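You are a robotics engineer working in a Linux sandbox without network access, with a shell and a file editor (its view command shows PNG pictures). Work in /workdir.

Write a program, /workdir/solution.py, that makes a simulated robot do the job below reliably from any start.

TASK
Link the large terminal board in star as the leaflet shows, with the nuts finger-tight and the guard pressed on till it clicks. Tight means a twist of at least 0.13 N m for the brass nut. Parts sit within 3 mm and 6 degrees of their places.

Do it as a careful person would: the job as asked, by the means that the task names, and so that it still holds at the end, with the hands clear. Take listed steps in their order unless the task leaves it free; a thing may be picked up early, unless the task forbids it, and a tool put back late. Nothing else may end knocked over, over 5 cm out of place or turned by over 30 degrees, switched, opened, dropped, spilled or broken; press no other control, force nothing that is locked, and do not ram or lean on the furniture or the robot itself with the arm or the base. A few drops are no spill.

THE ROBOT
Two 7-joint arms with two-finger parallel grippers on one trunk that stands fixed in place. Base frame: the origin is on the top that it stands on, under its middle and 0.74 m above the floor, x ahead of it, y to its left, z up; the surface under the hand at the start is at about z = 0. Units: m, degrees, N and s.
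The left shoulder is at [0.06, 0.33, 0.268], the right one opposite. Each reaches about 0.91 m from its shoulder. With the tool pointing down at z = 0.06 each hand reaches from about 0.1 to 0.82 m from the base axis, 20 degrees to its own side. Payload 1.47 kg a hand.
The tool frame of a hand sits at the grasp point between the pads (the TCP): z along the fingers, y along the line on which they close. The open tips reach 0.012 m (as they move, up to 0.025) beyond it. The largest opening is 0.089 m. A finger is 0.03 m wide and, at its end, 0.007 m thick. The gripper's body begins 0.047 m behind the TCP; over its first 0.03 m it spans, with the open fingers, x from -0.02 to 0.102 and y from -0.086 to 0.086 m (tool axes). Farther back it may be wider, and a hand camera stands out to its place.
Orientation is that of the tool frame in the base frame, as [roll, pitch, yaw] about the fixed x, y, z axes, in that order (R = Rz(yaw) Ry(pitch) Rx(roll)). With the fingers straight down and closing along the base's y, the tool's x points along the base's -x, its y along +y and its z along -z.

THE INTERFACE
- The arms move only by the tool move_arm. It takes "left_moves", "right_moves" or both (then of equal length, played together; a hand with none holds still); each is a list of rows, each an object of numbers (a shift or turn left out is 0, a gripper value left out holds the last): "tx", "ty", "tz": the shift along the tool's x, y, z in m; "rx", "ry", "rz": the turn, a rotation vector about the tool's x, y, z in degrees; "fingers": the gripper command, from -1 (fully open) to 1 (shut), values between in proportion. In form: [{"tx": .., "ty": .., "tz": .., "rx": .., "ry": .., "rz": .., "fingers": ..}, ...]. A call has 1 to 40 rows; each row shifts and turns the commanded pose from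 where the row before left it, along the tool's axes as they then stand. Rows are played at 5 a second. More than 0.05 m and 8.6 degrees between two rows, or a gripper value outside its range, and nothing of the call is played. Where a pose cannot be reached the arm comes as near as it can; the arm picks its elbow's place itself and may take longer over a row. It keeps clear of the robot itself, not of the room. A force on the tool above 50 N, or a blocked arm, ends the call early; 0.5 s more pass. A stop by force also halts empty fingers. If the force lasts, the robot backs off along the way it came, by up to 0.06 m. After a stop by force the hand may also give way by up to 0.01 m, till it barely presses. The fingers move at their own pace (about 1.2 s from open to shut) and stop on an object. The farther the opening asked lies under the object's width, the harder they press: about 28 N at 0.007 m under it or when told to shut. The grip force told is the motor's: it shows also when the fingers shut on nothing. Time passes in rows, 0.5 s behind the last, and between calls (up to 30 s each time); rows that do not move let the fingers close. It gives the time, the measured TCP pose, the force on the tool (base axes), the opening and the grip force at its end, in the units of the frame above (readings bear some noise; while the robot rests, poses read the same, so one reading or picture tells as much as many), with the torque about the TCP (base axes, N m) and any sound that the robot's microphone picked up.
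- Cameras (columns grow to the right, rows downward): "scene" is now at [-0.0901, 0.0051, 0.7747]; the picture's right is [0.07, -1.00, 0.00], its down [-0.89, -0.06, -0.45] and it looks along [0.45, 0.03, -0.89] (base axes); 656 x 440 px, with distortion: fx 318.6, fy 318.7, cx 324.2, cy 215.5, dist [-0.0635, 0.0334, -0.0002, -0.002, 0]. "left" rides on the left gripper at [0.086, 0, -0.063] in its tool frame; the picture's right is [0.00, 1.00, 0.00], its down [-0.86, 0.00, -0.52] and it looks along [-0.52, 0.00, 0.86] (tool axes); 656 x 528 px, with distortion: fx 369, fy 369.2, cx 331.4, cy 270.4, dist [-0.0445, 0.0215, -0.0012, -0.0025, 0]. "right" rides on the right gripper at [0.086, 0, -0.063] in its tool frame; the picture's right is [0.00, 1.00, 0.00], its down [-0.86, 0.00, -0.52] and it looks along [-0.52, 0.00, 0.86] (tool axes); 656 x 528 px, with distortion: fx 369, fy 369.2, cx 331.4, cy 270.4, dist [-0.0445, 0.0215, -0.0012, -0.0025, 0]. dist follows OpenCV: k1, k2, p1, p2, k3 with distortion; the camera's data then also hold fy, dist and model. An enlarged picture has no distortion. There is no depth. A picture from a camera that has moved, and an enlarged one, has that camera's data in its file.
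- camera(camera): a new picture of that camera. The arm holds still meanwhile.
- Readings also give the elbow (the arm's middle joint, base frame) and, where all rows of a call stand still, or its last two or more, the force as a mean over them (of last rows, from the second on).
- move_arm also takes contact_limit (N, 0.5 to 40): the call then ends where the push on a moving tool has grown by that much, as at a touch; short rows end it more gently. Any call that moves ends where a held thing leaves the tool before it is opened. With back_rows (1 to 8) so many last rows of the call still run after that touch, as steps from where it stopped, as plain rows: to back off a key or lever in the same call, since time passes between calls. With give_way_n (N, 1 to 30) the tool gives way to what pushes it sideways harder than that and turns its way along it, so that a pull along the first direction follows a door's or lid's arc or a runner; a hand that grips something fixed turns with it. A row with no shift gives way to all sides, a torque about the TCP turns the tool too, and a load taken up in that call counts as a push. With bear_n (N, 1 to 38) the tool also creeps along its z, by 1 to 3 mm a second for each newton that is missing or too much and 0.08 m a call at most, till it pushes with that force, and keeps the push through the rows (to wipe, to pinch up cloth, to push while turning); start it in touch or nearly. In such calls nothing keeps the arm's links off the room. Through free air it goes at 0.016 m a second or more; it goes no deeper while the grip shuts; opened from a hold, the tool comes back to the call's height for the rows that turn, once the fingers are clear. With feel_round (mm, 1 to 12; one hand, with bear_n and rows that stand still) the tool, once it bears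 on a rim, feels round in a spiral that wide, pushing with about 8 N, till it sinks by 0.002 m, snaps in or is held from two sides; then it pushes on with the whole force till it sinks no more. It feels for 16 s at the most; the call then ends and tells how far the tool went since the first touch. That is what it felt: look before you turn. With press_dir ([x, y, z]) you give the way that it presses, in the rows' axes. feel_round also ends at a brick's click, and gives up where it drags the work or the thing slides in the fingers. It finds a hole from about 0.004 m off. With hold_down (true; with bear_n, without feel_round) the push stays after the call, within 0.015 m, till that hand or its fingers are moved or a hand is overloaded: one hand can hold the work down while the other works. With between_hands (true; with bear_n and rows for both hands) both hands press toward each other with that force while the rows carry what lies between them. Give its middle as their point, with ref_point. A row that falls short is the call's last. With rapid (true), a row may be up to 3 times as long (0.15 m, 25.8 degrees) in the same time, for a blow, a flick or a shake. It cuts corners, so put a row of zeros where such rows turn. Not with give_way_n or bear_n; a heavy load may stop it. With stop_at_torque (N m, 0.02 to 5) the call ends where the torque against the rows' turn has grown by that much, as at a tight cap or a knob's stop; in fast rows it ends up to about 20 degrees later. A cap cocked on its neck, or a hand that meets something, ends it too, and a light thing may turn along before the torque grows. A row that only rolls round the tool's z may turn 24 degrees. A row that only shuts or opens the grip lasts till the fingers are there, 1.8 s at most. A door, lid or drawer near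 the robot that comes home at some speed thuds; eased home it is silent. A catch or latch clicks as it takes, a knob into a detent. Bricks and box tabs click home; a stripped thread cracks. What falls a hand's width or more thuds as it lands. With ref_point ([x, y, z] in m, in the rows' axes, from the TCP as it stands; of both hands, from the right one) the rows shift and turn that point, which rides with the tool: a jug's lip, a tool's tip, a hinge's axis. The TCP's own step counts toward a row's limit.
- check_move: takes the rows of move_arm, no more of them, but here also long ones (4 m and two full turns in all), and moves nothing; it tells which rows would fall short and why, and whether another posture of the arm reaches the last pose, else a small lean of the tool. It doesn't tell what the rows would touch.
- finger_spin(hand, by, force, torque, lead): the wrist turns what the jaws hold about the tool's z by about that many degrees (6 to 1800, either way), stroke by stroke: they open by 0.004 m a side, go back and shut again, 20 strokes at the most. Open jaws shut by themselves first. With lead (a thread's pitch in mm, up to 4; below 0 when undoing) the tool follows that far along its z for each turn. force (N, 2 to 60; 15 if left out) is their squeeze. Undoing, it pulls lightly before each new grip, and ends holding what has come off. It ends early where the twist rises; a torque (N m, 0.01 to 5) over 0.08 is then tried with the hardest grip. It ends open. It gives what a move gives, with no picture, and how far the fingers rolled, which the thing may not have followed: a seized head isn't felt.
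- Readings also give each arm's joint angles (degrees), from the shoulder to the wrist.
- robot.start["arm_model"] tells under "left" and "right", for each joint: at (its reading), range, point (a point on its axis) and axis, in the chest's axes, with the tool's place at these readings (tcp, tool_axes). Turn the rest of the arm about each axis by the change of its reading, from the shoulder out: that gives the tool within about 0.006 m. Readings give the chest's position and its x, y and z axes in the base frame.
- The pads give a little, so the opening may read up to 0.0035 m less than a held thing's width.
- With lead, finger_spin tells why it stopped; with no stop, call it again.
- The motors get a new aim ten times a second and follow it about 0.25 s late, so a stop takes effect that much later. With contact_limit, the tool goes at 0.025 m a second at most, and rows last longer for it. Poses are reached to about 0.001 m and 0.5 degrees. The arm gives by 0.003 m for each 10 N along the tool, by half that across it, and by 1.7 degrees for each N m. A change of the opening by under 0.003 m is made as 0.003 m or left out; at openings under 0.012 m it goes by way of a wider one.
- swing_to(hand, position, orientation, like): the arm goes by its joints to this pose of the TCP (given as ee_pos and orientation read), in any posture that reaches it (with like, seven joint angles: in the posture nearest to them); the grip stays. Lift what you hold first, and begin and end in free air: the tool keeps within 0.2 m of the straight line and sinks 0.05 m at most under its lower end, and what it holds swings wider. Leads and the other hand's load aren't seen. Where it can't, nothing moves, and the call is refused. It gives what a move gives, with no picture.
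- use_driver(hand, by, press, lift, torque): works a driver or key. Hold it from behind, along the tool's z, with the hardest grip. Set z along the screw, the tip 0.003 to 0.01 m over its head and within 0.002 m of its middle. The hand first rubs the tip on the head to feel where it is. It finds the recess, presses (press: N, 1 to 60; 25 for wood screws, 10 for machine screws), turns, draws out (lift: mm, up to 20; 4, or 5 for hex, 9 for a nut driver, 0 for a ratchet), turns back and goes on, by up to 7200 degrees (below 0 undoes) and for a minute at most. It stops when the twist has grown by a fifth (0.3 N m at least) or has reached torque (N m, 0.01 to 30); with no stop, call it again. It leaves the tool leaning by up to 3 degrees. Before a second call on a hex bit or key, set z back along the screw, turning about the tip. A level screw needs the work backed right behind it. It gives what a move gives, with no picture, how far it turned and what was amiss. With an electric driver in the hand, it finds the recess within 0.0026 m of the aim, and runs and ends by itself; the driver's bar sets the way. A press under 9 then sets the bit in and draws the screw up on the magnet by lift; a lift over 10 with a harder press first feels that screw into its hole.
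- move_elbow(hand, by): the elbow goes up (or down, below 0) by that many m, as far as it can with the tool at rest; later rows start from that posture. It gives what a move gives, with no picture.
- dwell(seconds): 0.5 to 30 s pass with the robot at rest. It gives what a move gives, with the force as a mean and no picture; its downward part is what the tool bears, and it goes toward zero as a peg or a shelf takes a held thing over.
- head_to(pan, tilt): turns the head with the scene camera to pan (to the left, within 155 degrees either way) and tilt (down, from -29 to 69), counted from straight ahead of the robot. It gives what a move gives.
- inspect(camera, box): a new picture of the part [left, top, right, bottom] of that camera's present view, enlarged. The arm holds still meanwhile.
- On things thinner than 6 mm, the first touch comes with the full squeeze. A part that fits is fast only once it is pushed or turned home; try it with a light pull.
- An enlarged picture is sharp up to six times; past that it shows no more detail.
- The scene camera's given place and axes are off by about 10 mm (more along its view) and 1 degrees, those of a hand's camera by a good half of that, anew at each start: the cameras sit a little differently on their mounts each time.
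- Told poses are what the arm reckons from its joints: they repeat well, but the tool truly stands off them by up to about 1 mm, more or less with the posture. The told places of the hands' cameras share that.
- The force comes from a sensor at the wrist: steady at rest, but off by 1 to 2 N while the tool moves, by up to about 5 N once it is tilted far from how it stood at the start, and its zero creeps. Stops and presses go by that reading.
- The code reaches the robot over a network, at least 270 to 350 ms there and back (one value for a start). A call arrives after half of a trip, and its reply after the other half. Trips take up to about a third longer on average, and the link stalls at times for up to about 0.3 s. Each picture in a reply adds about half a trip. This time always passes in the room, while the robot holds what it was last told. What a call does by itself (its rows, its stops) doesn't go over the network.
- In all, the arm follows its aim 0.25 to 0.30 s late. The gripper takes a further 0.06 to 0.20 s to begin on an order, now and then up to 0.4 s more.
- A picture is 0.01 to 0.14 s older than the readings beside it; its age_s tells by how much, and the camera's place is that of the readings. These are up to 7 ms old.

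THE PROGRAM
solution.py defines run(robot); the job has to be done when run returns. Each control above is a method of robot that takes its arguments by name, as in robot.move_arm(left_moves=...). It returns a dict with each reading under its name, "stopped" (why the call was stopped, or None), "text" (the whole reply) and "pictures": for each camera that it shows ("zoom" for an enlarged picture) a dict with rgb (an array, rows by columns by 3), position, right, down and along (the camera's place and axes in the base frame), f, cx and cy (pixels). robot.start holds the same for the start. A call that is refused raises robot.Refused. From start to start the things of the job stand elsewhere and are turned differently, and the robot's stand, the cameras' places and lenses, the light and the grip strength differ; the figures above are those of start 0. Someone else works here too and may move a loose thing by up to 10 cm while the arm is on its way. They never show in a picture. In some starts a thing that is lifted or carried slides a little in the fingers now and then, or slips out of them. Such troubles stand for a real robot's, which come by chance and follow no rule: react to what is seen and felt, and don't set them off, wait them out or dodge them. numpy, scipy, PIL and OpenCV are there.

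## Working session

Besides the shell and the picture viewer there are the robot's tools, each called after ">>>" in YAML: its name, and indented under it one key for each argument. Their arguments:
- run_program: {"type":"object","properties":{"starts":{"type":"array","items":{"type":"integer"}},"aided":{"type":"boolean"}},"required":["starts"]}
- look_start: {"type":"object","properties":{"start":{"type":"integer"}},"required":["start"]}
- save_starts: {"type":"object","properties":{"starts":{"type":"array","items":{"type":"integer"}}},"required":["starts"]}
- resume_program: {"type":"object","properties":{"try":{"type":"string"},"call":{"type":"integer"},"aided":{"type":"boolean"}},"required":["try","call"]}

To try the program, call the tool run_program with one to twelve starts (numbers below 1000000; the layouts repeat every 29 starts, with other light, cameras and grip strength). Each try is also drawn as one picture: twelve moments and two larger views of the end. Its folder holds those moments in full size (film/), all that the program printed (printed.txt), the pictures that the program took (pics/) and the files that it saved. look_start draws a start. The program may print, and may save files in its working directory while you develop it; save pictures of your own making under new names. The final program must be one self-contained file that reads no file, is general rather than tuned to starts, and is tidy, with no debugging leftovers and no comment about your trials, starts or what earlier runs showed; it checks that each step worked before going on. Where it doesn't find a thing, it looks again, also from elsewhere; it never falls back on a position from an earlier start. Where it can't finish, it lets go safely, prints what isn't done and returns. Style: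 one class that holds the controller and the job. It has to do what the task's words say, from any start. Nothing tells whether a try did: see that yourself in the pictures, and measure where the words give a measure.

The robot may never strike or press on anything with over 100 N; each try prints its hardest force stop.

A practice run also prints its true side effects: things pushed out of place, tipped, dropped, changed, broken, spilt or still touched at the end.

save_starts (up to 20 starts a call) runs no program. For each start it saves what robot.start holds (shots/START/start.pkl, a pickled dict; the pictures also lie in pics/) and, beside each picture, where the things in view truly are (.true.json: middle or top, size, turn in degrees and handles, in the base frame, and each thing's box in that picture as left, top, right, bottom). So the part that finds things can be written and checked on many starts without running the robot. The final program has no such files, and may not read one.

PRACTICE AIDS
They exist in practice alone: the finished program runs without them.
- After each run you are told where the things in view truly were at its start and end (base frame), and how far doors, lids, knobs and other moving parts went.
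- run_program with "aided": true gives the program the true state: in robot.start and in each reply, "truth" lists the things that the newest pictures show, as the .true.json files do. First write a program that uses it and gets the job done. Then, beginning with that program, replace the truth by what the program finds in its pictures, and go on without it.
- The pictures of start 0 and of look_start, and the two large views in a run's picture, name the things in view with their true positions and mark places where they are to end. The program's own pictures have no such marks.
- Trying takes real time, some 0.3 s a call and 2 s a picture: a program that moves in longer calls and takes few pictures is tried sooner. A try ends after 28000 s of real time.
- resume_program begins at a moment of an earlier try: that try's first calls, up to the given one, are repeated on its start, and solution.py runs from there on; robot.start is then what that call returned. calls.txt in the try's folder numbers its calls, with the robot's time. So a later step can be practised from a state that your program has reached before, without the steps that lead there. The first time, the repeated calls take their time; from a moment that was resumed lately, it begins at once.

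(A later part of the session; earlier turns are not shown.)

View /workdir/tmp/ov0.png

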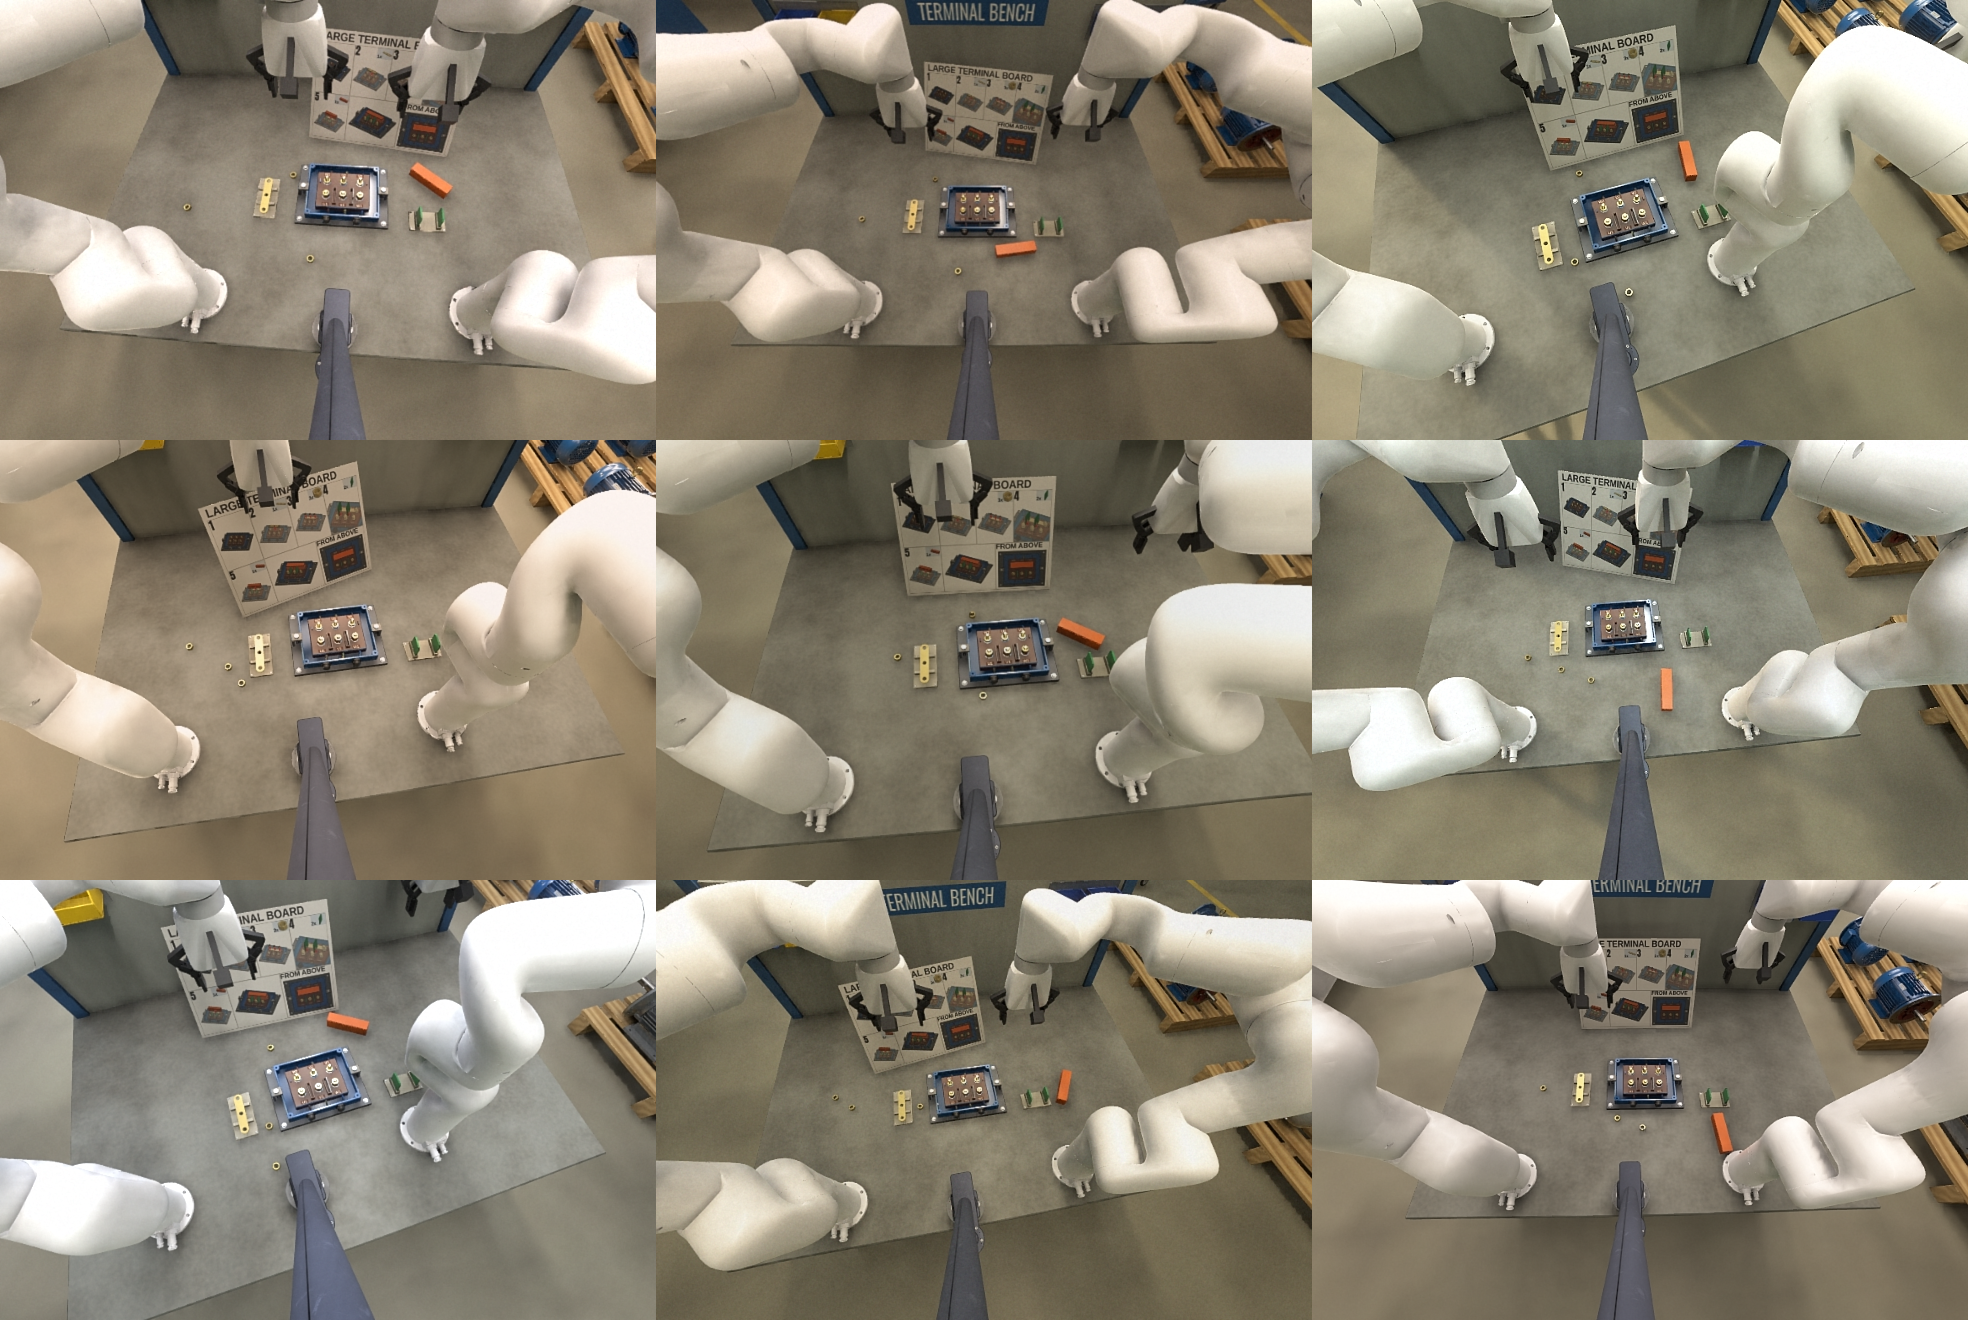

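```bash
cd /workdir; cat > solution.py <<'E'
import numpy as np, pickle
from scipy.spatial.transform import Rotation as Rot
def R_of(o): return Rot.from_euler('xyz',o,degrees=True).as_matrix()
def down(yaw=0,pitch=0):
    return Rot.from_euler('z',yaw,degrees=True).as_matrix()@Rot.from_euler('y',pitch,degrees=True).as_matrix()@np.diag([-1.,1,-1])
class C:
    def __init__(s,r): s.r=r; s.last=r.start
    def pose(s,h): return np.array(s.last[h+'_ee_pos']),R_of(s.last[h+'_orientation'])
    def go(s,h,p,R,**k):
        p0,R0=s.pose(h); p=np.array(p)
        rv=Rot.from_matrix(R0.T@R).as_rotvec()
        n=int(max(1,np.ceil(np.linalg.norm(p-p0)/0.03),np.ceil(np.degrees(np.linalg.norm(rv))/8)))
        rows=[];Rc=R0
        for i in range(n):
            t=Rc.T@(p-p0)/n; r=np.degrees(rv)/n
            rows.append(dict(tx=t[0],ty=t[1],tz=t[2],rx=r[0],ry=r[1],rz=r[2]))
            Rc=Rc@Rot.from_rotvec(rv/n).as_matrix()
        s.last=s.r.move_arm(**{h+'_moves':rows},**k)
        print('GO',h,p,s.last['text'],list(s.last['pictures']))
def run(robot):
    c=C(robot)
    r=robot.inspect(camera='scene',box=[255,50,410,175]); print(r['text'], {k:v for k,v in r['pictures']['zoom'].items() if k!='rgb'},r['pictures']['zoom']['rgb'].shape)
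    robot.inspect(camera='scene',box=[262,70,335,125])
    robot.inspect(camera='scene',box=[330,70,403,125])
    robot.inspect(camera='scene',box=[262,112,335,167])
    robot.inspect(camera='scene',box=[330,112,403,167])
    c.go('left',[0.40,0.0,0.30],down(0,-30))
    robot.camera(camera='left')
    c.go('left',[0.36,0.0,0.16],down(0,0))
    robot.camera(camera='left')
    c.go('left',[0.37,0.0,0.16],down(0,31))
    robot.camera(camera='left')
    c.go('left',[0.36,0.0,0.12],down(0,0))
    robot.camera(camera='left')
    robot.inspect(camera='left',box=[200,100,460,310])
    c.go('left',[0.36,0.0,0.16],down(90,0))
    robot.camera(camera='left')
    c.go('left',[0.34,0.21,0.12],down(0,0))
    robot.camera(camera='left')
    c.go('right',[0.30,-0.23,0.14],down(0,0))
    robot.camera(camera='right')
    c.go('right',[0.30,-0.23,0.14],down(-70,0))
    robot.camera(camera='right')
    c.go('right',[0.22,-0.117,0.14],down(0,0))
    robot.camera(camera='right')
E
```

```text
(no output)
```

>>> run_program:
  starts: [1]
  aided: true

```text
start 1: the program ran to its end; ended at 28 s after 24 calls; force stops 0; side effects: none; picture: runs/004_start1/film.png
truly, at the start (base frame, m): star link middle [0.34, 0.21, 0.018], turned 0.0 degrees; phase barrier middle [0.295, -0.202, 0.03], turned -90.0 degrees; phase barrier middle [0.295, -0.258, 0.03], turned -90.0 degrees; brass nut middle [0.328, 0.378, 0.005], turned -171.0 degrees; brass nut middle [0.154, 0.057, 0.005], turned 142.0 degrees; brass nut middle [0.489, 0.15, 0.005], turned -111.0 degrees; finger guard middle [0.219, -0.117, 0.016], turned -82.0 degrees; leaflet middle [0.686, -0.025, 0.133], turned -100.0 degrees
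truly, at the end (base frame, m): star link middle [0.34, 0.21, 0.018], turned 0.0 degrees; phase barrier middle [0.295, -0.202, 0.03], turned -90.0 degrees; phase barrier middle [0.295, -0.258, 0.03], turned -90.0 degrees; brass nut middle [0.328, 0.378, 0.005], turned -171.0 degrees; brass nut middle [0.154, 0.057, 0.005], turned 142.0 degrees; brass nut middle [0.489, 0.15, 0.005], turned -111.0 degrees; finger guard middle [0.219, -0.117, 0.016], turned -82.0 degrees; leaflet middle [0.686, -0.025, 0.133], turned -100.0 degrees
4] time: 21.2
left_ee_pos: [0.3407, 0.2098, 0.1202]
left_orientation: [180.0, 0.0, -179.9]
left_wrist_force: [0.0, -0.2, 0.0]
left_ft_torque: [0.03, 0.0, -0.01]
left_grip_width: 0.0888
left_gripper_force: 0.1
left_joint angles: [43.4, -24.2, -21.3, 158.3, -12.1, 45.0, -147.5]
left_elbow: [0.0179, 0.3961, 0.5553]
right_ee_pos: [0.2999, -0.2299, 0.1407]
right_orientation: [-180.0, 0.0, 179.9]
right_wrist_force: [0.0, -0.1, 0.0]
right_ft_torque: [0.01, 0.0, 0.0]
right_grip_width: 0.0888
right_gripper_force: 0.0
right_joint angles: [76.7, -58.5, -52.9, 160.9, -46.0, 71.0, -119.2]
right_elbow: [0.0471, -0.567, 0.448]
right joints allow a turn about the tool's z of: [360.0, -70.0]
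chest position: [-0.0, 0.0, 0.268]
chest axes: [[1.0, 0.0, 0.0], [0.0, 1.0, 0.0], [0.0, 0.0, 1.0]]
head pan, tilt: [0.2, 60.1] []
GO right [ 0.3  -0.23  0.14] time: 24.4
left_ee_pos: [0.3407, 0.2098, 0.1202]
left_orientation: [180.0, 0.0, -179.9]
left_wrist_force: [0.0, -0.2, 0.0]
left_ft_torque: [0.03, 0.0, 0.0]
left_grip_width: 0.0888
left_gripper_force: 0.0
left_joint angles: [43.4, -24.2, -21.3, 158.3, -12.1, 45.0, -147.5]
left_elbow: [0.0179, 0.3961, 0.5553]
right_ee_pos: [0.2999, -0.2305, 0.1397]
right_orientation: [-179.8, 0.1, 109.9]
right_wrist_force: [0.0, -0.1, -0.1]
right_ft_torque: [0.0, 0.0, 0.01]
right_grip_width: 0.0888
right_gripper_force: 0.1
right_joint angles: [64.1, -47.8, -42.4, 162.4, -34.6, 61.9, -59.2]
right_elbow: [0.008, -0.5169, 0.4942]
right joints allow a turn about the tool's z of: [310.0, -140.0]
chest position: [-0.0, 0.0, 0.268]
chest axes: [[1.0, 0.0, 0.0], [0.0, 1.0, 0.0], [0.0, 0.0, 1.0]]
head pan, tilt: [0.2, 60.1] []
GO right [ 0.22  -0.117  0.14 ] time: 27.4
left_ee_pos: [0.3407, 0.2098, 0.1203]
left_orientation: [180.0, 0.0, -179.9]
left_wrist_force: [0.0, -0.3, -0.1]
left_ft_torque: [0.04, -0.01, 0.0]
left_grip_width: 0.0888
left_gripper_force: 0.1
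left_joint angles: [43.4, -24.2, -21.3, 158.3, -12.1, 45.0, -147.5]
left_elbow: [0.0179, 0.3961, 0.5553]
right_ee_pos: [0.2193, -0.1161, 0.1401]
right_orientation: [-180.0, 0.3, -179.8]
right_wrist_force: [0.1, 0.0, -0.2]
right_ft_torque: [-0.01, 0.0, 0.0]
right_grip_width: 0.0888
right_gripper_force: 0.1
right_joint angles: [95.6, -46.3, -42.9, 161.6, -34.7, 60.7, -98.8]
right_elbow: [0.114, -0.5111, 0.498]
right joints allow a turn about the tool's z of: [350.0, -100.0]
chest position: [-0.0, 0.0, 0.268]
chest axes: [[1.0, 0.0, 0.0], [0.0, 1.0, 0.0], [0.0, 0.0, 1.0]]
head pan, tilt: [0.2, 60.1] []
```

```bash
cd /workdir; ls -R runs/004_start1; cat runs/004_start1/calls.txt; head -c 6000 runs/004_start1/printed.txt
```

```text
runs/004_start1:
calls.txt
film
film.png
pics
printed.txt
solution.py

runs/004_start1/film:
00_0s.png
01_0s.png
02_6s.png
03_6s.png
04_15s.png
05_15s.png
06_21s.png
07_21s.png
08_27s.png
09_27s.png
10_28s.png
11_28s.png

runs/004_start1/pics:
000_left.json
000_left.png
000_right.json
000_right.png
000_scene.json
000_scene.png
001_zoom.json
001_zoom.png
002_zoom.json
002_zoom.png
003_zoom.json
003_zoom.png
004_zoom.json
004_zoom.png
005_zoom.json
005_zoom.png
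007_left.json
007_left.png
010_left.json
010_left.png
012_left.json
012_left.png
014_left.json
014_left.png
015_zoom.json
015_zoom.png
018_left.json
018_left.png
020_left.json
020_left.png
023_right.json
023_right.png
025_right.json
025_right.png
028_right.json
028_right.png
1 0.2 s inspect
2 0.7 s inspect
3 1.1 s inspect
4 1.5 s inspect
5 2.0 s inspect
6 4.2 s move_arm
7 4.5 s camera
8 6.5 s move_arm
9 6.8 s camera
10 8.6 s move_arm
11 8.9 s camera
12 10.7 s move_arm
13 11.0 s camera
14 11.4 s inspect
15 14.9 s move_arm
16 15.2 s camera
17 18.5 s move_arm
18 18.8 s camera
19 21.2 s move_arm
20 21.6 s camera
21 24.4 s move_arm
22 24.6 s camera
23 27.4 s move_arm
24 27.7 s camera
3.44 times; it has an f, cx and cy of its own {'position': array([-8.580e-02,  3.000e-04,  7.784e-01]), 'right': array([ 0.0039, -1.    ,  0.    ]), 'down': array([-0.8665, -0.0034, -0.4992]), 'along': array([ 0.4992,  0.002 , -0.8665]), 'f': 920.1, 'cx': 297.2, 'cy': 583.0, 'age_s': 0.017} (444, 656, 3)
GO left [0.4 0.  0.3] time: 4.2
left_ee_pos: [0.4002, -0.0012, 0.2998]
left_orientation: [-179.8, 29.9, -179.7]
left_wrist_force: [-0.2, -0.2, 1.8]
left_ft_torque: [0.03, 0.11, 0.01]
left_grip_width: 0.0888
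left_gripper_force: 0.0
left_joint angles: [42.6, -14.5, 9.7, 127.8, -27.3, 50.6, -112.7]
left_elbow: [0.0368, 0.3393, 0.5652]
right_ee_pos: [0.4295, -0.2474, 0.2901]
right_orientation: [-180.0, 0.0, -180.0]
right_wrist_force: [-0.1, 0.0, -0.1]
right_ft_torque: [-0.01, -0.01, 0.0]
right_grip_width: 0.0888
right_gripper_force: 0.1
right_joint angles: [90.3, -45.8, -56.4, 123.4, -36.7, 87.0, -133.8]
right_elbow: [0.1049, -0.5188, 0.493]
left joints allow a turn about the tool's z of: [60.0, -340.0]
chest position: [-0.0, 0.0, 0.268]
chest axes: [[1.0, 0.0, 0.0], [0.0, 1.0, 0.0], [0.0, 0.0, 1.0]]
head pan, tilt: [0.2, 60.1] []
GO left [0.36 0.   0.16] time: 6.5
left_ee_pos: [0.36, 0.0008, 0.1603]
left_orientation: [179.6, 0.1, -180.0]
left_wrist_force: [0.3, 0.0, -0.2]
left_ft_torque: [0.0, 0.05, 0.0]
left_grip_width: 0.0888
left_gripper_force: 0.2
left_joint angles: [43.8, 0.4, 4.0, 128.2, -0.5, 51.6, -131.9]
left_elbow: [0.097, 0.2899, 0.5609]
right_ee_pos: [0.4295, -0.2474, 0.2901]
right_orientation: [-180.0, 0.0, -180.0]
right_wrist_force: [0.0, -0.1, -0.1]
right_ft_torque: [0.01, -0.01, 0.0]
right_grip_width: 0.0888
right_gripper_force: 0.1
right_joint angles: [90.3, -45.8, -56.4, 123.4, -36.7, 87.0, -133.8]
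right_elbow: [0.1049, -0.5188, 0.493]
left joints allow a turn about the tool's z of: [40.0, -300.0]
chest position: [-0.0, 0.0, 0.268]
chest axes: [[1.0, 0.0, 0.0], [0.0, 1.0, 0.0], [0.0, 0.0, 1.0]]
head pan, tilt: [0.2, 60.1] []
GO left [0.37 0.   0.16] time: 8.6
left_ee_pos: [0.3705, 0.0004, 0.1608]
left_orientation: [-179.5, -30.6, 179.6]
left_wrist_force: [0.2, 0.6, -1.9]
left_ft_torque: [-0.08, 0.17, 0.04]
left_grip_width: 0.0888
left_gripper_force: 0.0
left_joint angles: [35.6, 19.6, 2.0, 103.2, 17.8, 82.5, -149.1]
left_elbow: [0.1791, 0.243, 0.5262]
right_ee_pos: [0.4295, -0.2473, 0.2901]
right_orientation: [-180.0, 0.0, -180.0]
right_wrist_force: [-0.1, -0.1, -0.1]
right_ft_torque: [0.01, -0.01, 0.0]
right_grip_width: 0.0888
right_gripper_force: 0.0
right_joint angles: [90.3, -45.8, -56.4, 123.4, -36.7, 87.0, -133.8]
right_elbow: [0.1049, -0.5188, 0.493]
left joints allow a turn about the tool's z of: [30.0, -350.0]
chest position: [-0.0, 0.0, 0.268]
chest axes: [[1.0, 0.0, 0.0], [0.0, 1.0, 0.0], [0.0, 0.0, 1.0]]
head pan, tilt: [0.2, 60.1] []
GO left [0.36 0.   0.12] time: 10.7
left_ee_pos: [0.3599, 0.0005, 0.1196]
left_orientation: [179.6, -0.4, -179.9]
left_wrist_force: [0.1, -0.1, 0.1]
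left_ft_torque: [0.01, 0.01, 0.0]
left_grip_width: 0.0888
left_gripper_force: 0.1
left_joint angles: [44.0, 4.6, 3.7, 130.7, -0.4, 45.3, -132.0]
left_elbow: [0.1121, 0.2749, 0.556]
right_ee_pos: [0.4295, -0.2473, 0.29]
right_orientation: [-180.0, -0.1, -180.0]
right_wrist_force: [-0.2, -0.1, 0.0]
right_ft_torque: [0.02, -0.03, 0.0]
right_grip_width: 0.0888
right_gripper_force: 0.2
right_joint angles: [90.3, -45.8, -56.4, 123.5, -36.7, 87.0, -133.8]
right_elbow: [0.1049, -0.5188, 0.493]
left joints allow a turn about the tool's z of: [40.0, -310.0]
chest position: [-0.0, 0.0, 0.268]
chest axes: [[1.0, 0.0, 0.0], [0.0, 1.0, 0.0], [0.0, 0.0, 1.0]]
head pan, tilt: [0.2, 60.1] []
GO left [0.36 0.   0.16] time: 14.9
left_ee_pos: [0.3592, 0.0005, 0.1602]
left_orientation: [179.9, -0.3, -90.1]
left_wrist_force: [-0.1, -0.1, -0.2]
left_ft_torque: [0.01, -0.01, -0.01]
left_grip_width: 0.0888
left_gripper_force: 0.0
left_joint angles: [44.1, 0.0, 3.5, 128.8, 0.3, 51.0, -42.7]
left_elbow: [0.095, 0.291, 0.561]
right_ee_pos: [0.4295, -0.2474, 0.2901]
right_orientation: [-180.0, 0.0, -180.0]
right_wrist_force: [-0.1, 0.0, 0.0]
right_ft_torque: [0.0, -0.02, 0.0]
right_grip_width: 0.0888
right_gripper_force: 0.1
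right_joint angles: [90.3, -45.8, -56.4, 123.4, -36.7, 87.0, -133.8]
right_elbow: [0.1049, -0.5188, 0.493]
left joints allow a turn about the tool's z of: [130.0, -210.0]
chest position: [-0.0, 0.0, 0.268]
chest axes: [[1.0, 0.0, 0.0], [0.0, 1.0, 0.0], [0.0, 0.0, 1.0]]
head pan, tilt: [0.2, 60.1] []
GO left [0.34 0.21 0.12] time: 18.5
left_ee_pos: [0.3406, 0.2101, 0.1202]
left_orientation: [-179.9, 0.0, 179.9]
left_wrist_force: [-0.1, 0.0, 0.0]
left_ft_torque: [0.0, 0.0, 0.0]
left_grip_width: 0.0888
left_gripper_force: 0.0
left_joint angles: [43.4, -24.3, -21.4, 158.4, -12.1, 44.9, -147.7]
left_elbow: [0.0179, 0.3961, 0.5553]
right_ee_pos: [0.4295, -0.2473, 0.2901]
right_orientation: [-180.0, 0.0, -180.0]
right_wrist_force: [-0.1, 0.0, 0.0]
right_ft_torque: [0.0, -0.02, 0.0]
right_grip_width: 0.0888
right_gripper_force: 0.1
right_joint angles: [90.3, -45.8, -56.4, 123.5, -36.7, 87.0, -133.8]
right_elbow: [0.1049, -0.5188, 0.493]
left joints allow a turn about the tool's z of: [70.0, -360.0]
chest position: [-0.0, 0.0, 0.268]
chest axes: [[1.0, 0.0, 0.0], [0.0, 1.0, 0.0], [0.0, 0.0, 1.0]]
head pan, tilt: [0.2, 60.1] []
GO right [ 0.3  -0.23  0.14] time: 21.2
left_ee_pos: [0.3407, 0.2098, 0.1202]
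left_orientation: [180.0, 0.0, -179.9]
left_wrist_force: [0.0, -0.2, 0.0]
left_ft_torque: [0.03, 0.0, -0.01]
left_grip_width: 0.0888
left_gripper_force: 0.1
left_joint angles: [43.4, -24.2, -21.3, 158.3, -12.1, 45.0, -147.5]
left_elbow: [0.0179, 0.3961, 0.5553]
right_ee_pos: [0.2999, -0.2299, 0.1407]
right_orientation: [-180.0, 0.0, 179.9]
right_wrist_force: [0.0, -0.1, 0.0]
right_ft_torque: [0.01, 0.0, 0.0]
right_grip_width: 0.0888
right_gripper_force: 0.0
right_joint angles: [76.7, -58.5, -52.9, 160.9, -46.0, 71.0, -119.2]
right_elbow: [0.0471, -0.567, 0.448]
right joints allow a turn about the tool'
```

View /workdir/runs/004_start1/film.png

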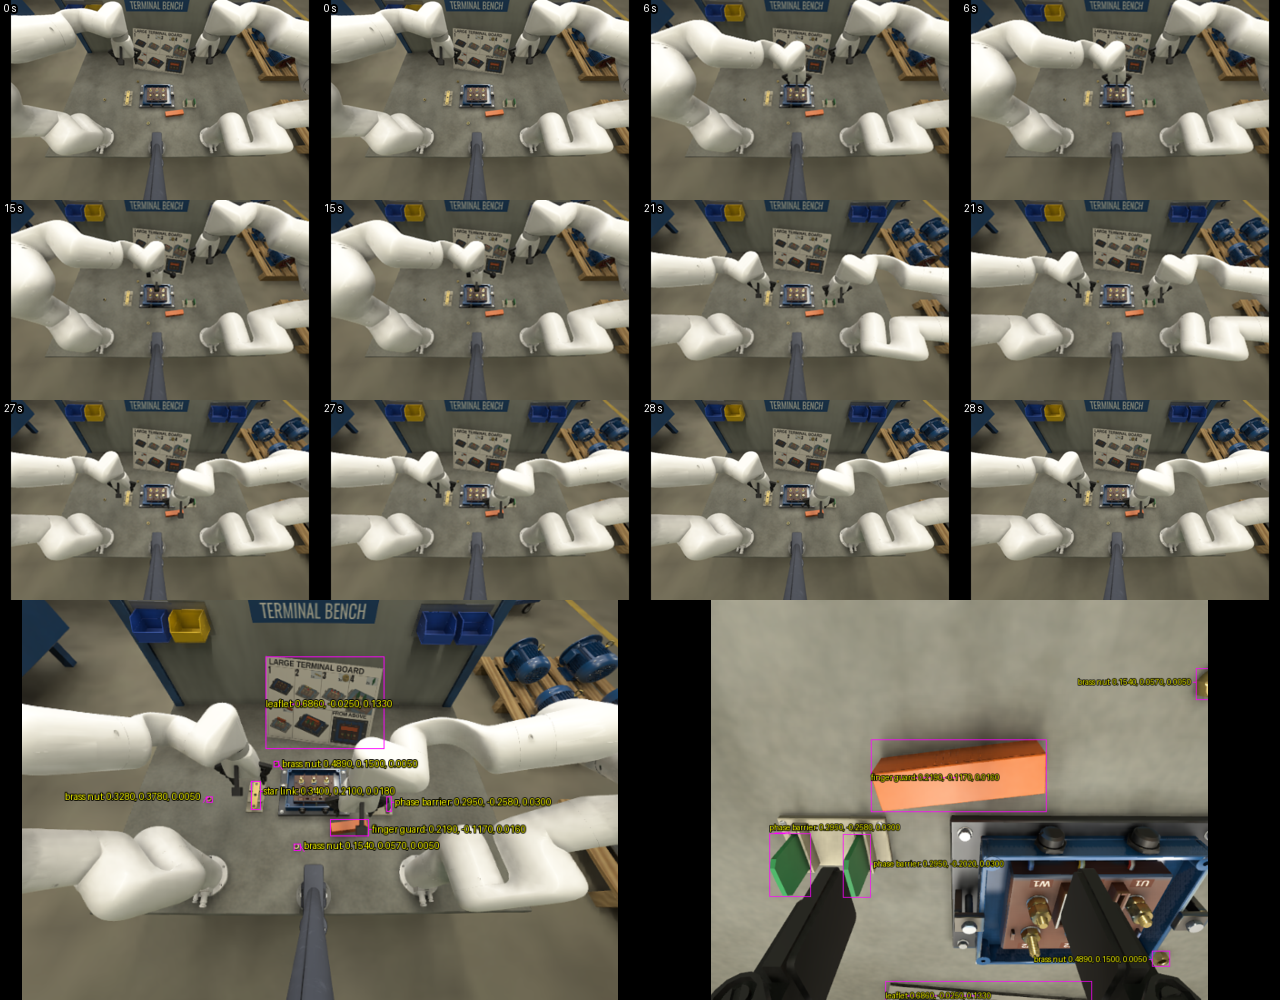

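```bash
cd /workdir; cat > tmp/mont.py <<'E'
import sys,cv2,numpy as np
out=sys.argv[1]; cols=int(sys.argv[2]); fs=sys.argv[3:]
ims=[]
for f in fs:
    rot=f.endswith('@'); f=f.rstrip('@')
    i=cv2.imread(f)
    if rot: i=i[::-1,::-1].copy()
    cv2.putText(i,f.split('/')[-1],(4,14),0,0.5,(0,255,255),1)
    ims.append(i)
H=max(i.shape[0] for i in ims);W=max(i.shape[1] for i in ims)
ims=[cv2.copyMakeBorder(i,0,H-i.shape[0],0,W-i.shape[1],0) for i in ims]
while len(ims)%cols: ims.append(np.zeros_like(ims[0]))
cv2.imwrite(out,np.vstack([np.hstack(ims[k:k+cols]) for k in range(0,len(ims),cols)]))
E
P=runs/004_start1/pics; python3 tmp/mont.py tmp/a.png 2 $P/00[2-5]_zoom.png;  python3 tmp/mont.py tmp/b.png 3 $P/007_left.png@ $P/010_left.png $P/012_left.png $P/014_left.png $P/015_zoom.png $P/018_left.png; python3 tmp/mont.py tmp/c.png 2 $P/020_left.png $P/02[358]_right.png
```

```text
(no output)
```

View /workdir/tmp/a.png

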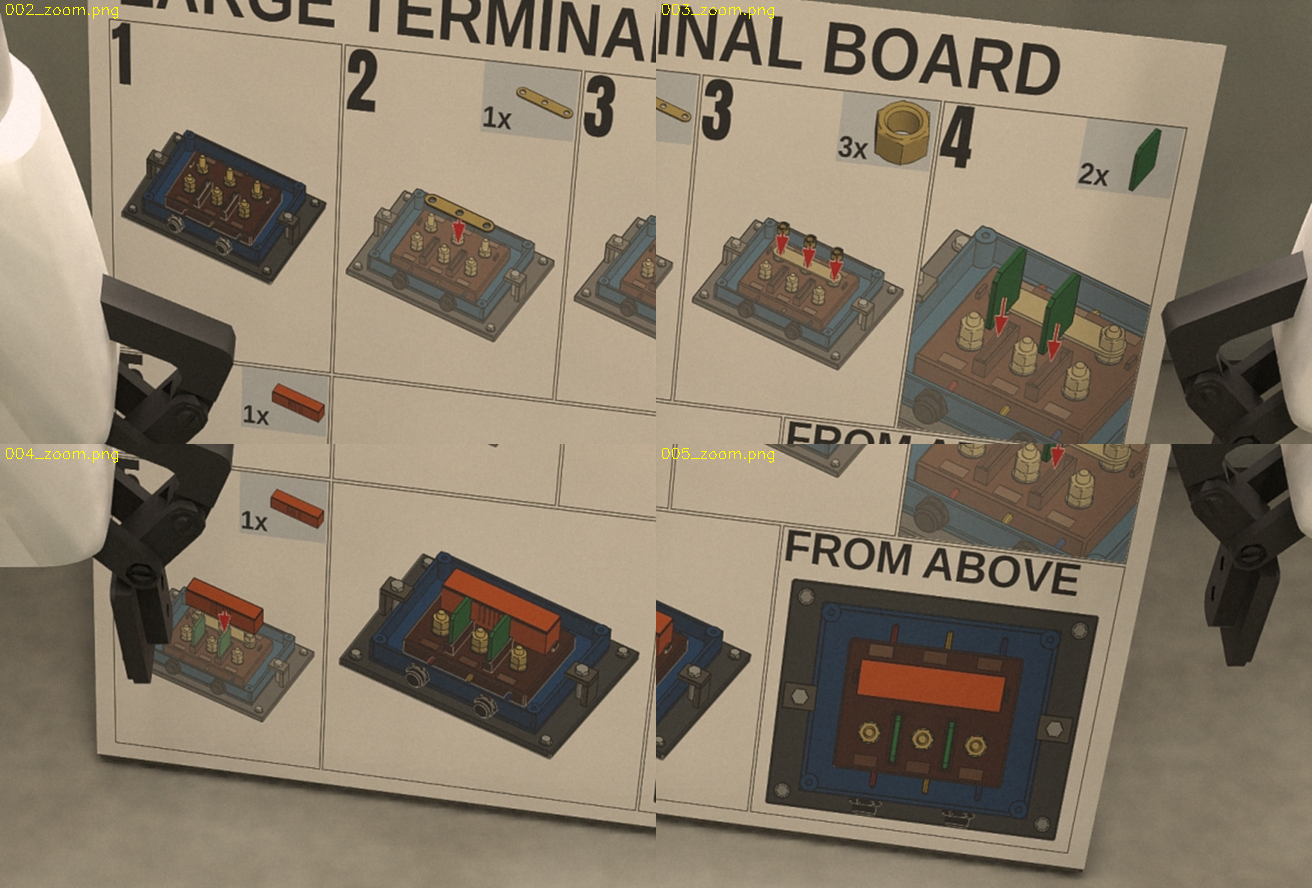

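View /workdir/tmp/b.png

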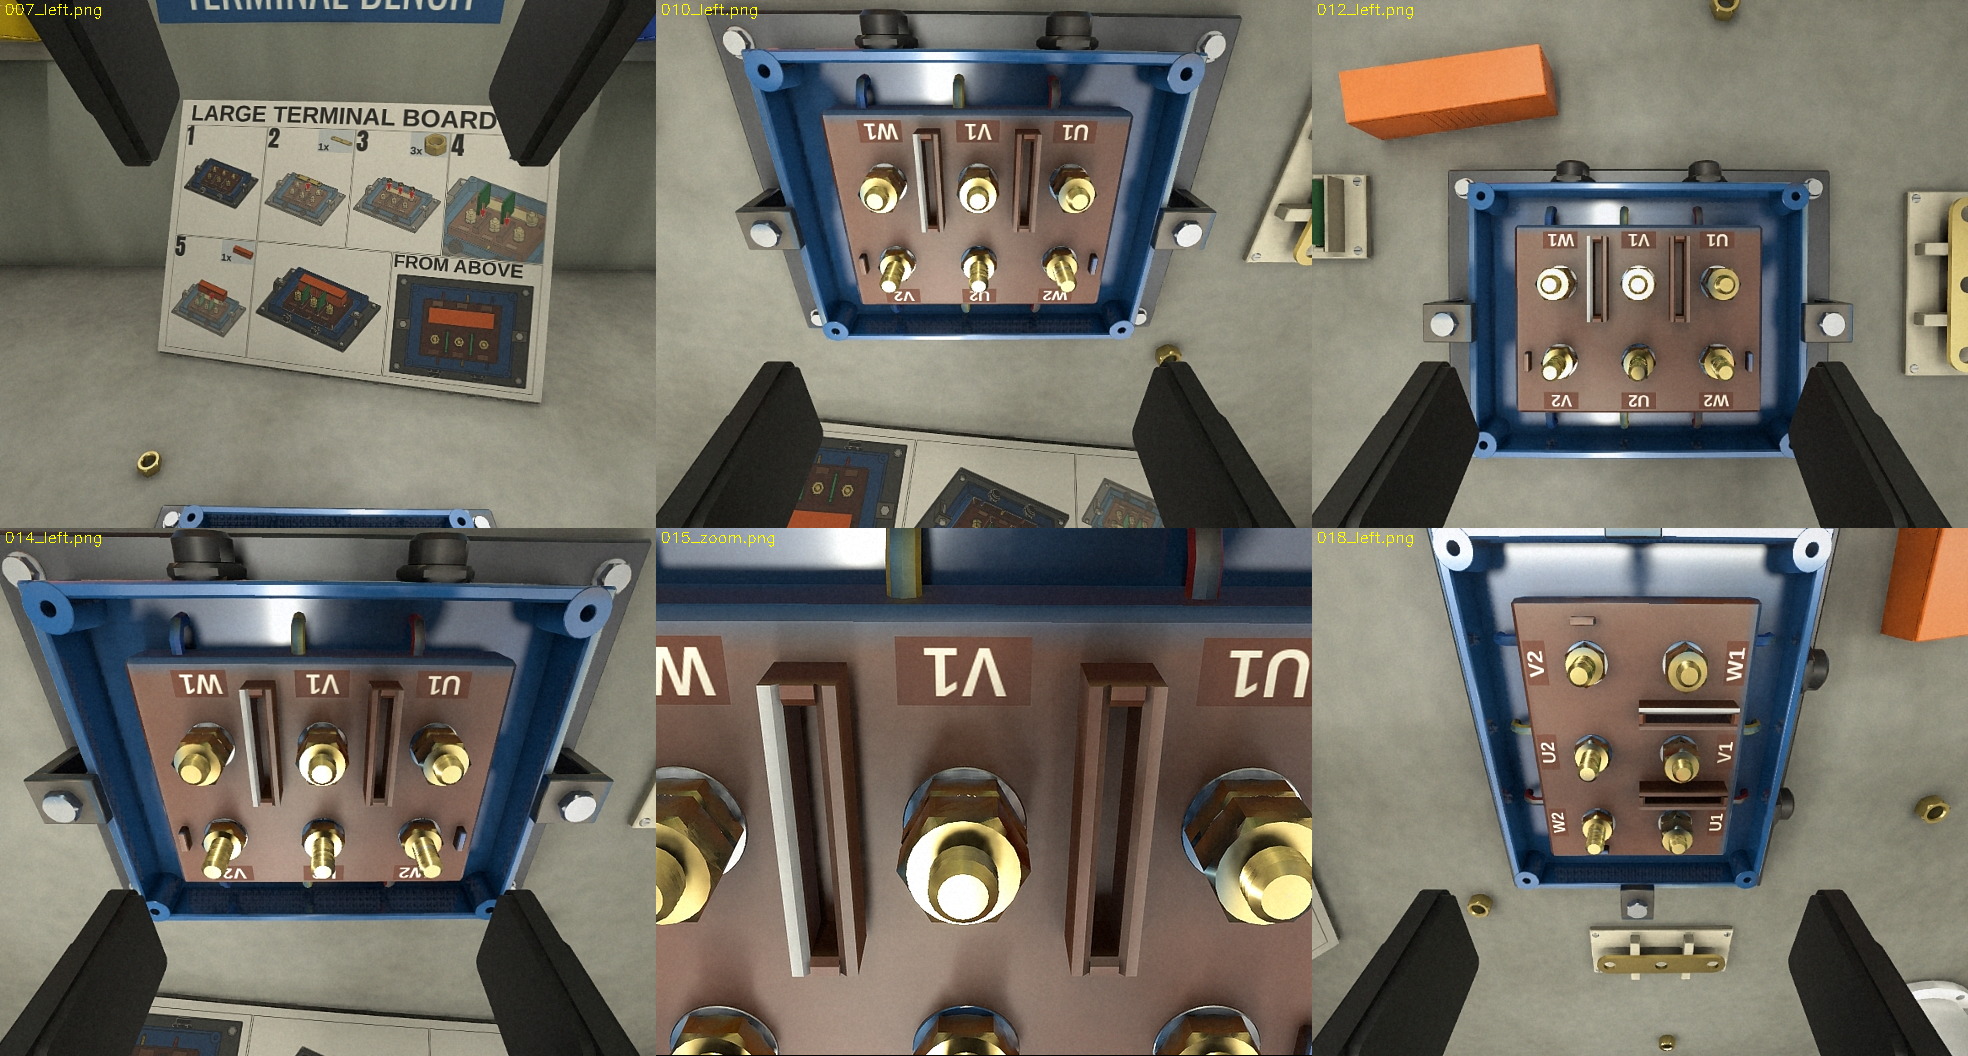

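View /workdir/tmp/c.png

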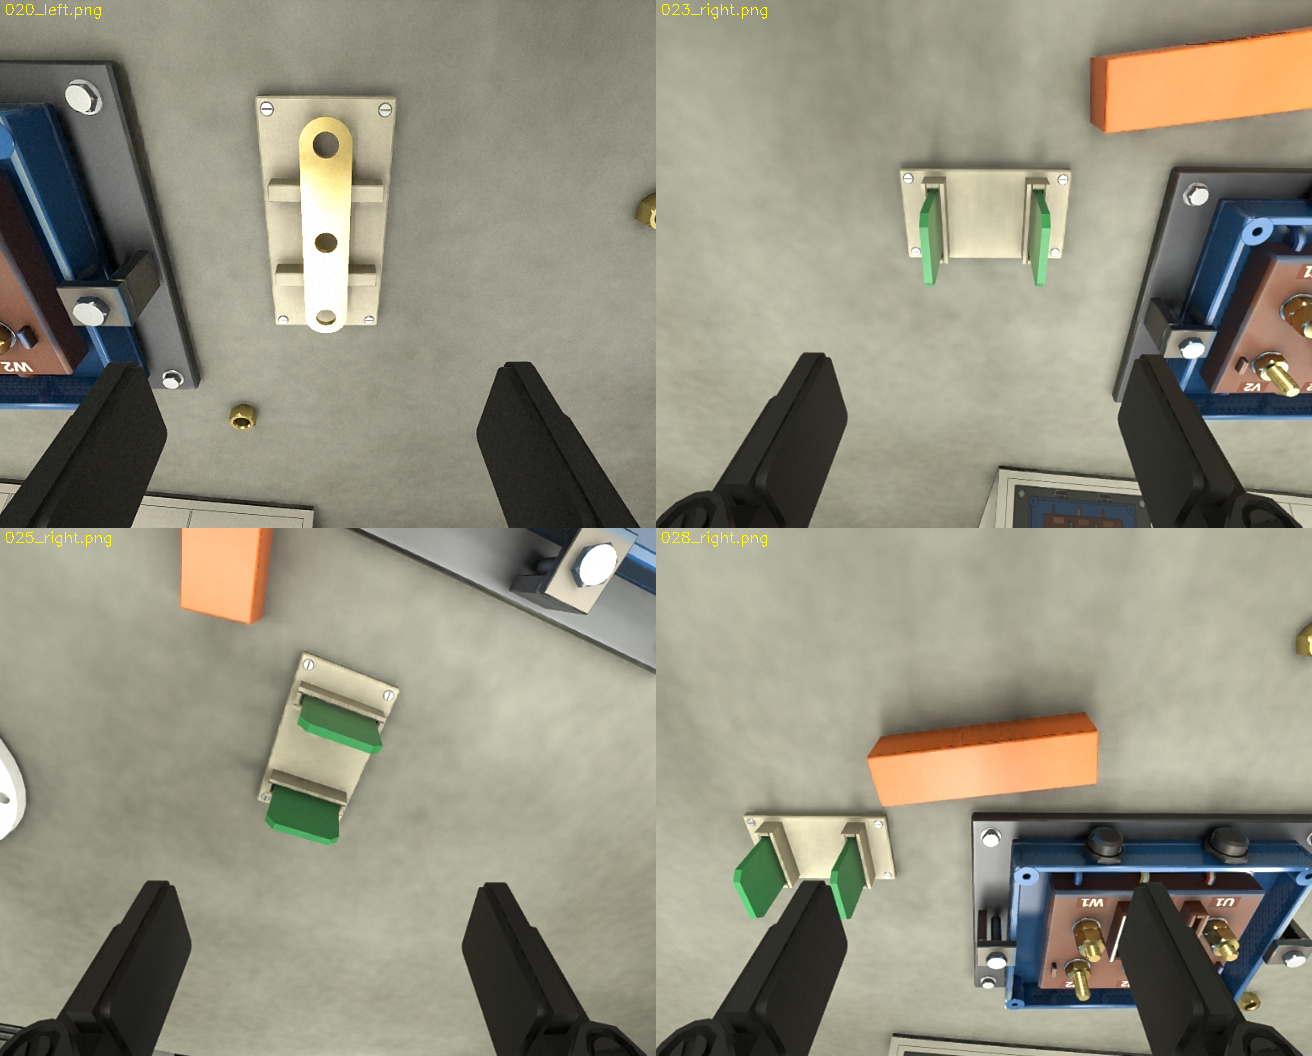

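```bash
cd /workdir; python3 - <<'E'
import pickle,numpy as np
from scipy.spatial.transform import Rotation as Rot
np.set_printoptions(precision=4,suppress=True,linewidth=200)
for s in list(range(8))+[29,30]:
    d=pickle.load(open(f'shots/{s}/start.pkl','rb'))
    for h in ['left','right']:
        p=d['pictures'][h];R=Rot.from_euler('xyz',d[h+'_orientation'],degrees=True).as_matrix()
        print(s,h,R.T@(p['position']-d[h+'_ee_pos']),R.T@p['along'],R.T@p['right'],p['f'],p['cx'],p['cy'],p['dist'],p['rgb'].shape)
    p=d['pictures']['scene'];print('   ',p['position'],p['f'],p['rgb'].shape)
E
cat > solution.py <<'E'
import numpy as np, pickle
from scipy.spatial.transform import Rotation as Rot
np.set_printoptions(precision=4,suppress=True,linewidth=200)
def R_of(o): return Rot.from_euler('xyz',o,degrees=True).as_matrix()
def down(yaw=0,pitch=0):
    return Rot.from_euler('z',yaw,degrees=True).as_matrix()@Rot.from_euler('y',pitch,degrees=True).as_matrix()@np.diag([-1.,1,-1])
class C:
    def __init__(s,r):
        s.r=r; s.last=r.start; s.cmd={h:s.pose(h) for h in('left','right')}
    def pose(s,h): return np.array(s.last[h+'_ee_pos']),R_of(s.last[h+'_orientation'])
    def err(s,h,tag):
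        p,R=s.pose(h); pc,Rc=s.cmd[h]
        print(tag,'t',s.last['time'],'err mm',(p-pc)*1000,'deg',np.degrees(Rot.from_matrix(R@Rc.T).as_rotvec()).round(2),s.last[h+'_joint angles'],s.last['stopped'])
    def go(s,h,p,R,**k):
        p0,R0=s.cmd[h]; p=np.array(p)
        rv=Rot.from_matrix(R0.T@R).as_rotvec()
        n=int(max(1,np.ceil(np.linalg.norm(p-p0)/0.03),np.ceil(np.degrees(np.linalg.norm(rv))/8)))
        rows=[];Rc=R0
        for i in range(n):
            t=Rc.T@(p-p0)/n; r=np.degrees(rv)/n
            rows.append(dict(tx=t[0],ty=t[1],tz=t[2],rx=r[0],ry=r[1],rz=r[2]))
            Rc=Rc@Rot.from_rotvec(rv/n).as_matrix()
        s.last=s.r.move_arm(**{h+'_moves':rows},**k); s.cmd[h]=(p,R)
        s.err(h,'go   '+str(p))
        s.last=s.r.dwell(seconds=0.6); s.err(h,'   dwell')
def run(robot):
    c=C(robot)
    B=np.array([0.34,0,0])
    def view(yaw,pitch,dist,at=B+[0,0,0.04],zoom=False):
        R=down(yaw,pitch)
        cam=np.array(at)-R@np.array([-0.52,0,0.855])*dist
        c.go('left',cam-R@np.array([0.086,0,-0.063]),R)
        r=robot.camera(camera='left')
        if zoom:
            for b in ([110,90,340,275],[316,90,546,275],[110,253,340,438],[316,253,546,438]): robot.inspect(camera='left',box=b)
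        return r
    r=view(0,0,0.25); print(r.keys(), r['text'])
    view(0,31,0.22,zoom=True)
    view(45,0,0.22)
    view(90,0,0.22,zoom=True)
    view(135,0,0.22)
    view(180,0,0.22,zoom=True)
    view(90,31,0.24)
    view(90,-20,0.22,zoom=True)
    view(0,-20,0.22,zoom=True)
    view(-30,0,0.2)
    view(0,0,0.2,zoom=True)
    p,R=c.cmd['left']
    for d in ([0.0003,0,0],[0.0003,0,0],[0.0003,0,0],[-0.0003,0,0],[-0.0003,0,0],[0,0.0005,0],[0,0.0005,0],[0,-0.0005,0],[0,0,0]):
        p=p+d; c.go('left',p,R)
    print(robot.check_move(left_moves=[dict(rz=90),dict(tx=0.9)])) 
    view(0,31,0.17,at=[0.34,0.21,0.018],zoom=True)
    c.go('right',[0.22,-0.2,0.2],down(0,0))
    c.go('right',[0.215,-0.117,0.07],down(8,-25))
    robot.inspect(camera='right',box=[128,50,528,370])
    c.go('right',[0.22,-0.117,0.14],down(8,0))
    c.go('right',[0.295,-0.23,0.12],down(0,31))
    robot.inspect(camera='right',box=[198,150,458,360])
    c.go('right',[0.295,-0.23,0.10],down(90,-20))
    robot.inspect(camera='right',box=[178,100,478,340])
E
```

```text
0 left [ 0.0857 -0.0001 -0.0635] [-0.5182  0.0008  0.8553] [-0.0005  1.     -0.0012] 369.0 331.4 270.4 [-0.0445  0.0215 -0.0012 -0.0025  0.    ] (528, 656, 3)
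0 right [ 0.0868 -0.0007 -0.0642] [-0.518  -0.0003  0.8554] [-0.0017  1.     -0.0007] 369.0 331.4 270.4 [-0.0445  0.0215 -0.0012 -0.0025  0.    ] (528, 656, 3)
    [-0.0901  0.0051  0.7747] 318.6 (440, 656, 3)
1 left [ 0.0866 -0.0006 -0.0638] [-0.5177  0.0001  0.8556] [0.0021 1.     0.0011] 369.0 331.4 270.4 [-0.0445  0.0215 -0.0012 -0.0025  0.    ] (528, 656, 3)
1 right [ 0.0867  0.0011 -0.0647] [-0.5169 -0.0004  0.8561] [0.0022 1.     0.0018] 369.0 331.4 270.4 [-0.0445  0.0215 -0.0012 -0.0025  0.    ] (528, 656, 3)
    [-0.0858  0.0003  0.7784] 267.7 (440, 656, 3)
2 left [ 0.0859 -0.0003 -0.0636] [-0.5163 -0.0011  0.8564] [-0.0004  1.      0.0011] 369.0 331.4 270.4 [-0.0445  0.0215 -0.0012 -0.0025  0.    ] (528, 656, 3)
2 right [ 0.0868 -0.0002 -0.0641] [-0.5162 -0.0007  0.8565] [0.0007 1.     0.0013] 369.0 331.4 270.4 [-0.0445  0.0215 -0.0012 -0.0025  0.    ] (528, 656, 3)
    [-0.0954 -0.0201  0.7728] 313.8 (440, 656, 3)
3 left [ 0.0864  0.0006 -0.0637] [-0.5178 -0.0001  0.8555] [-0.0011  1.     -0.0005] 369.0 331.4 270.4 [-0.0445  0.0215 -0.0012 -0.0025  0.    ] (528, 656, 3)
3 right [ 0.0849  0.0006 -0.0646] [-0.5174  0.0001  0.8557] [-0.0001  1.     -0.0002] 369.0 331.4 270.4 [-0.0445  0.0215 -0.0012 -0.0025  0.    ] (528, 656, 3)
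    [-0.0922 -0.0095  0.7734] 317.8 (440, 656, 3)
4 left [ 0.0866 -0.0001 -0.0637] [-0.5154  0.0003  0.8569] [ 0.0002  1.     -0.0002] 369.0 331.4 270.4 [-0.0445  0.0215 -0.0012 -0.0025  0.    ] (528, 656, 3)
4 right [ 0.0864  0.0008 -0.0641] [-0.5158  0.0007  0.8567] [ 0.0009  1.     -0.0004] 369.0 331.4 270.4 [-0.0445  0.0215 -0.0012 -0.0025  0.    ] (528, 656, 3)
    [-0.086  -0.0053  0.7784] 336.5 (440, 656, 3)
5 left [ 0.0861 -0.0004 -0.0637] [-0.5177  0.0008  0.8556] [ 0.0014  1.     -0.0001] 369.0 331.4 270.4 [-0.0445  0.0215 -0.0012 -0.0025  0.    ] (528, 656, 3)
5 right [ 0.0872 -0.0005 -0.0644] [-0.5181  0.0002  0.8553] [0.0011 1.     0.0005] 369.0 331.4 270.4 [-0.0445  0.0215 -0.0012 -0.0025  0.    ] (528, 656, 3)
    [-0.0946 -0.0043  0.7712] 271.5 (440, 656, 3)
6 left [ 0.0864  0.0007 -0.0637] [-0.5155  0.0003  0.8568] [ 0.0002  1.     -0.0004] 369.0 331.4 270.4 [-0.0445  0.0215 -0.0012 -0.0025  0.    ] (528, 656, 3)
6 right [ 0.0853 -0.0003 -0.0643] [-0.517   0.0004  0.856 ] [0.0008 1.     0.0001] 369.0 331.4 270.4 [-0.0445  0.0215 -0.0012 -0.0025  0.    ] (528, 656, 3)
    [-0.0957 -0.0197  0.7725] 317.0 (440, 656, 3)
7 left [ 0.0858 -0.0003 -0.0636] [-0.517   0.0007  0.856 ] [-0.0002  1.     -0.0008] 369.0 331.4 270.4 [-0.0445  0.0215 -0.0012 -0.0025  0.    ] (528, 656, 3)
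7 right [ 0.0872  0.0001 -0.0645] [-0.5169  0.0002  0.8561] [-0.0005  1.     -0.0007] 369.0 331.4 270.4 [-0.0445  0.0215 -0.0012 -0.0025  0.    ] (528, 656, 3)
    [-0.0879 -0.0135  0.7777] 264.5 (440, 656, 3)
29 left [ 0.0857  0.0003 -0.0635] [-0.5175 -0.0003  0.8557] [0.0005 1.     0.0006] 369.0 331.4 270.4 [-0.0445  0.0215 -0.0012 -0.0025  0.    ] (528, 656, 3)
29 right [ 0.0859 -0.001  -0.0647] [-0.517  -0.0011  0.856 ] [-0.0001  1.      0.0014] 369.0 331.4 270.4 [-0.0445  0.0215 -0.0012 -0.0025  0.    ] (528, 656, 3)
    [-0.0863  0.0075  0.7784] 315.5 (440, 656, 3)
30 left [ 0.0866 -0.0003 -0.063 ] [-0.5175  0.0003  0.8557] [0.0008 1.     0.0002] 369.0 331.4 270.4 [-0.0445  0.0215 -0.0012 -0.0025  0.    ] (528, 656, 3)
30 right [ 0.086   0.0011 -0.064 ] [-0.5167 -0.0007  0.8562] [-0.0005  1.      0.0006] 369.0 331.4 270.4 [-0.0445  0.0215 -0.0012 -0.0025  0.    ] (528, 656, 3)
    [-0.09    0.0121  0.7756] 321.4 (440, 656, 3)
```

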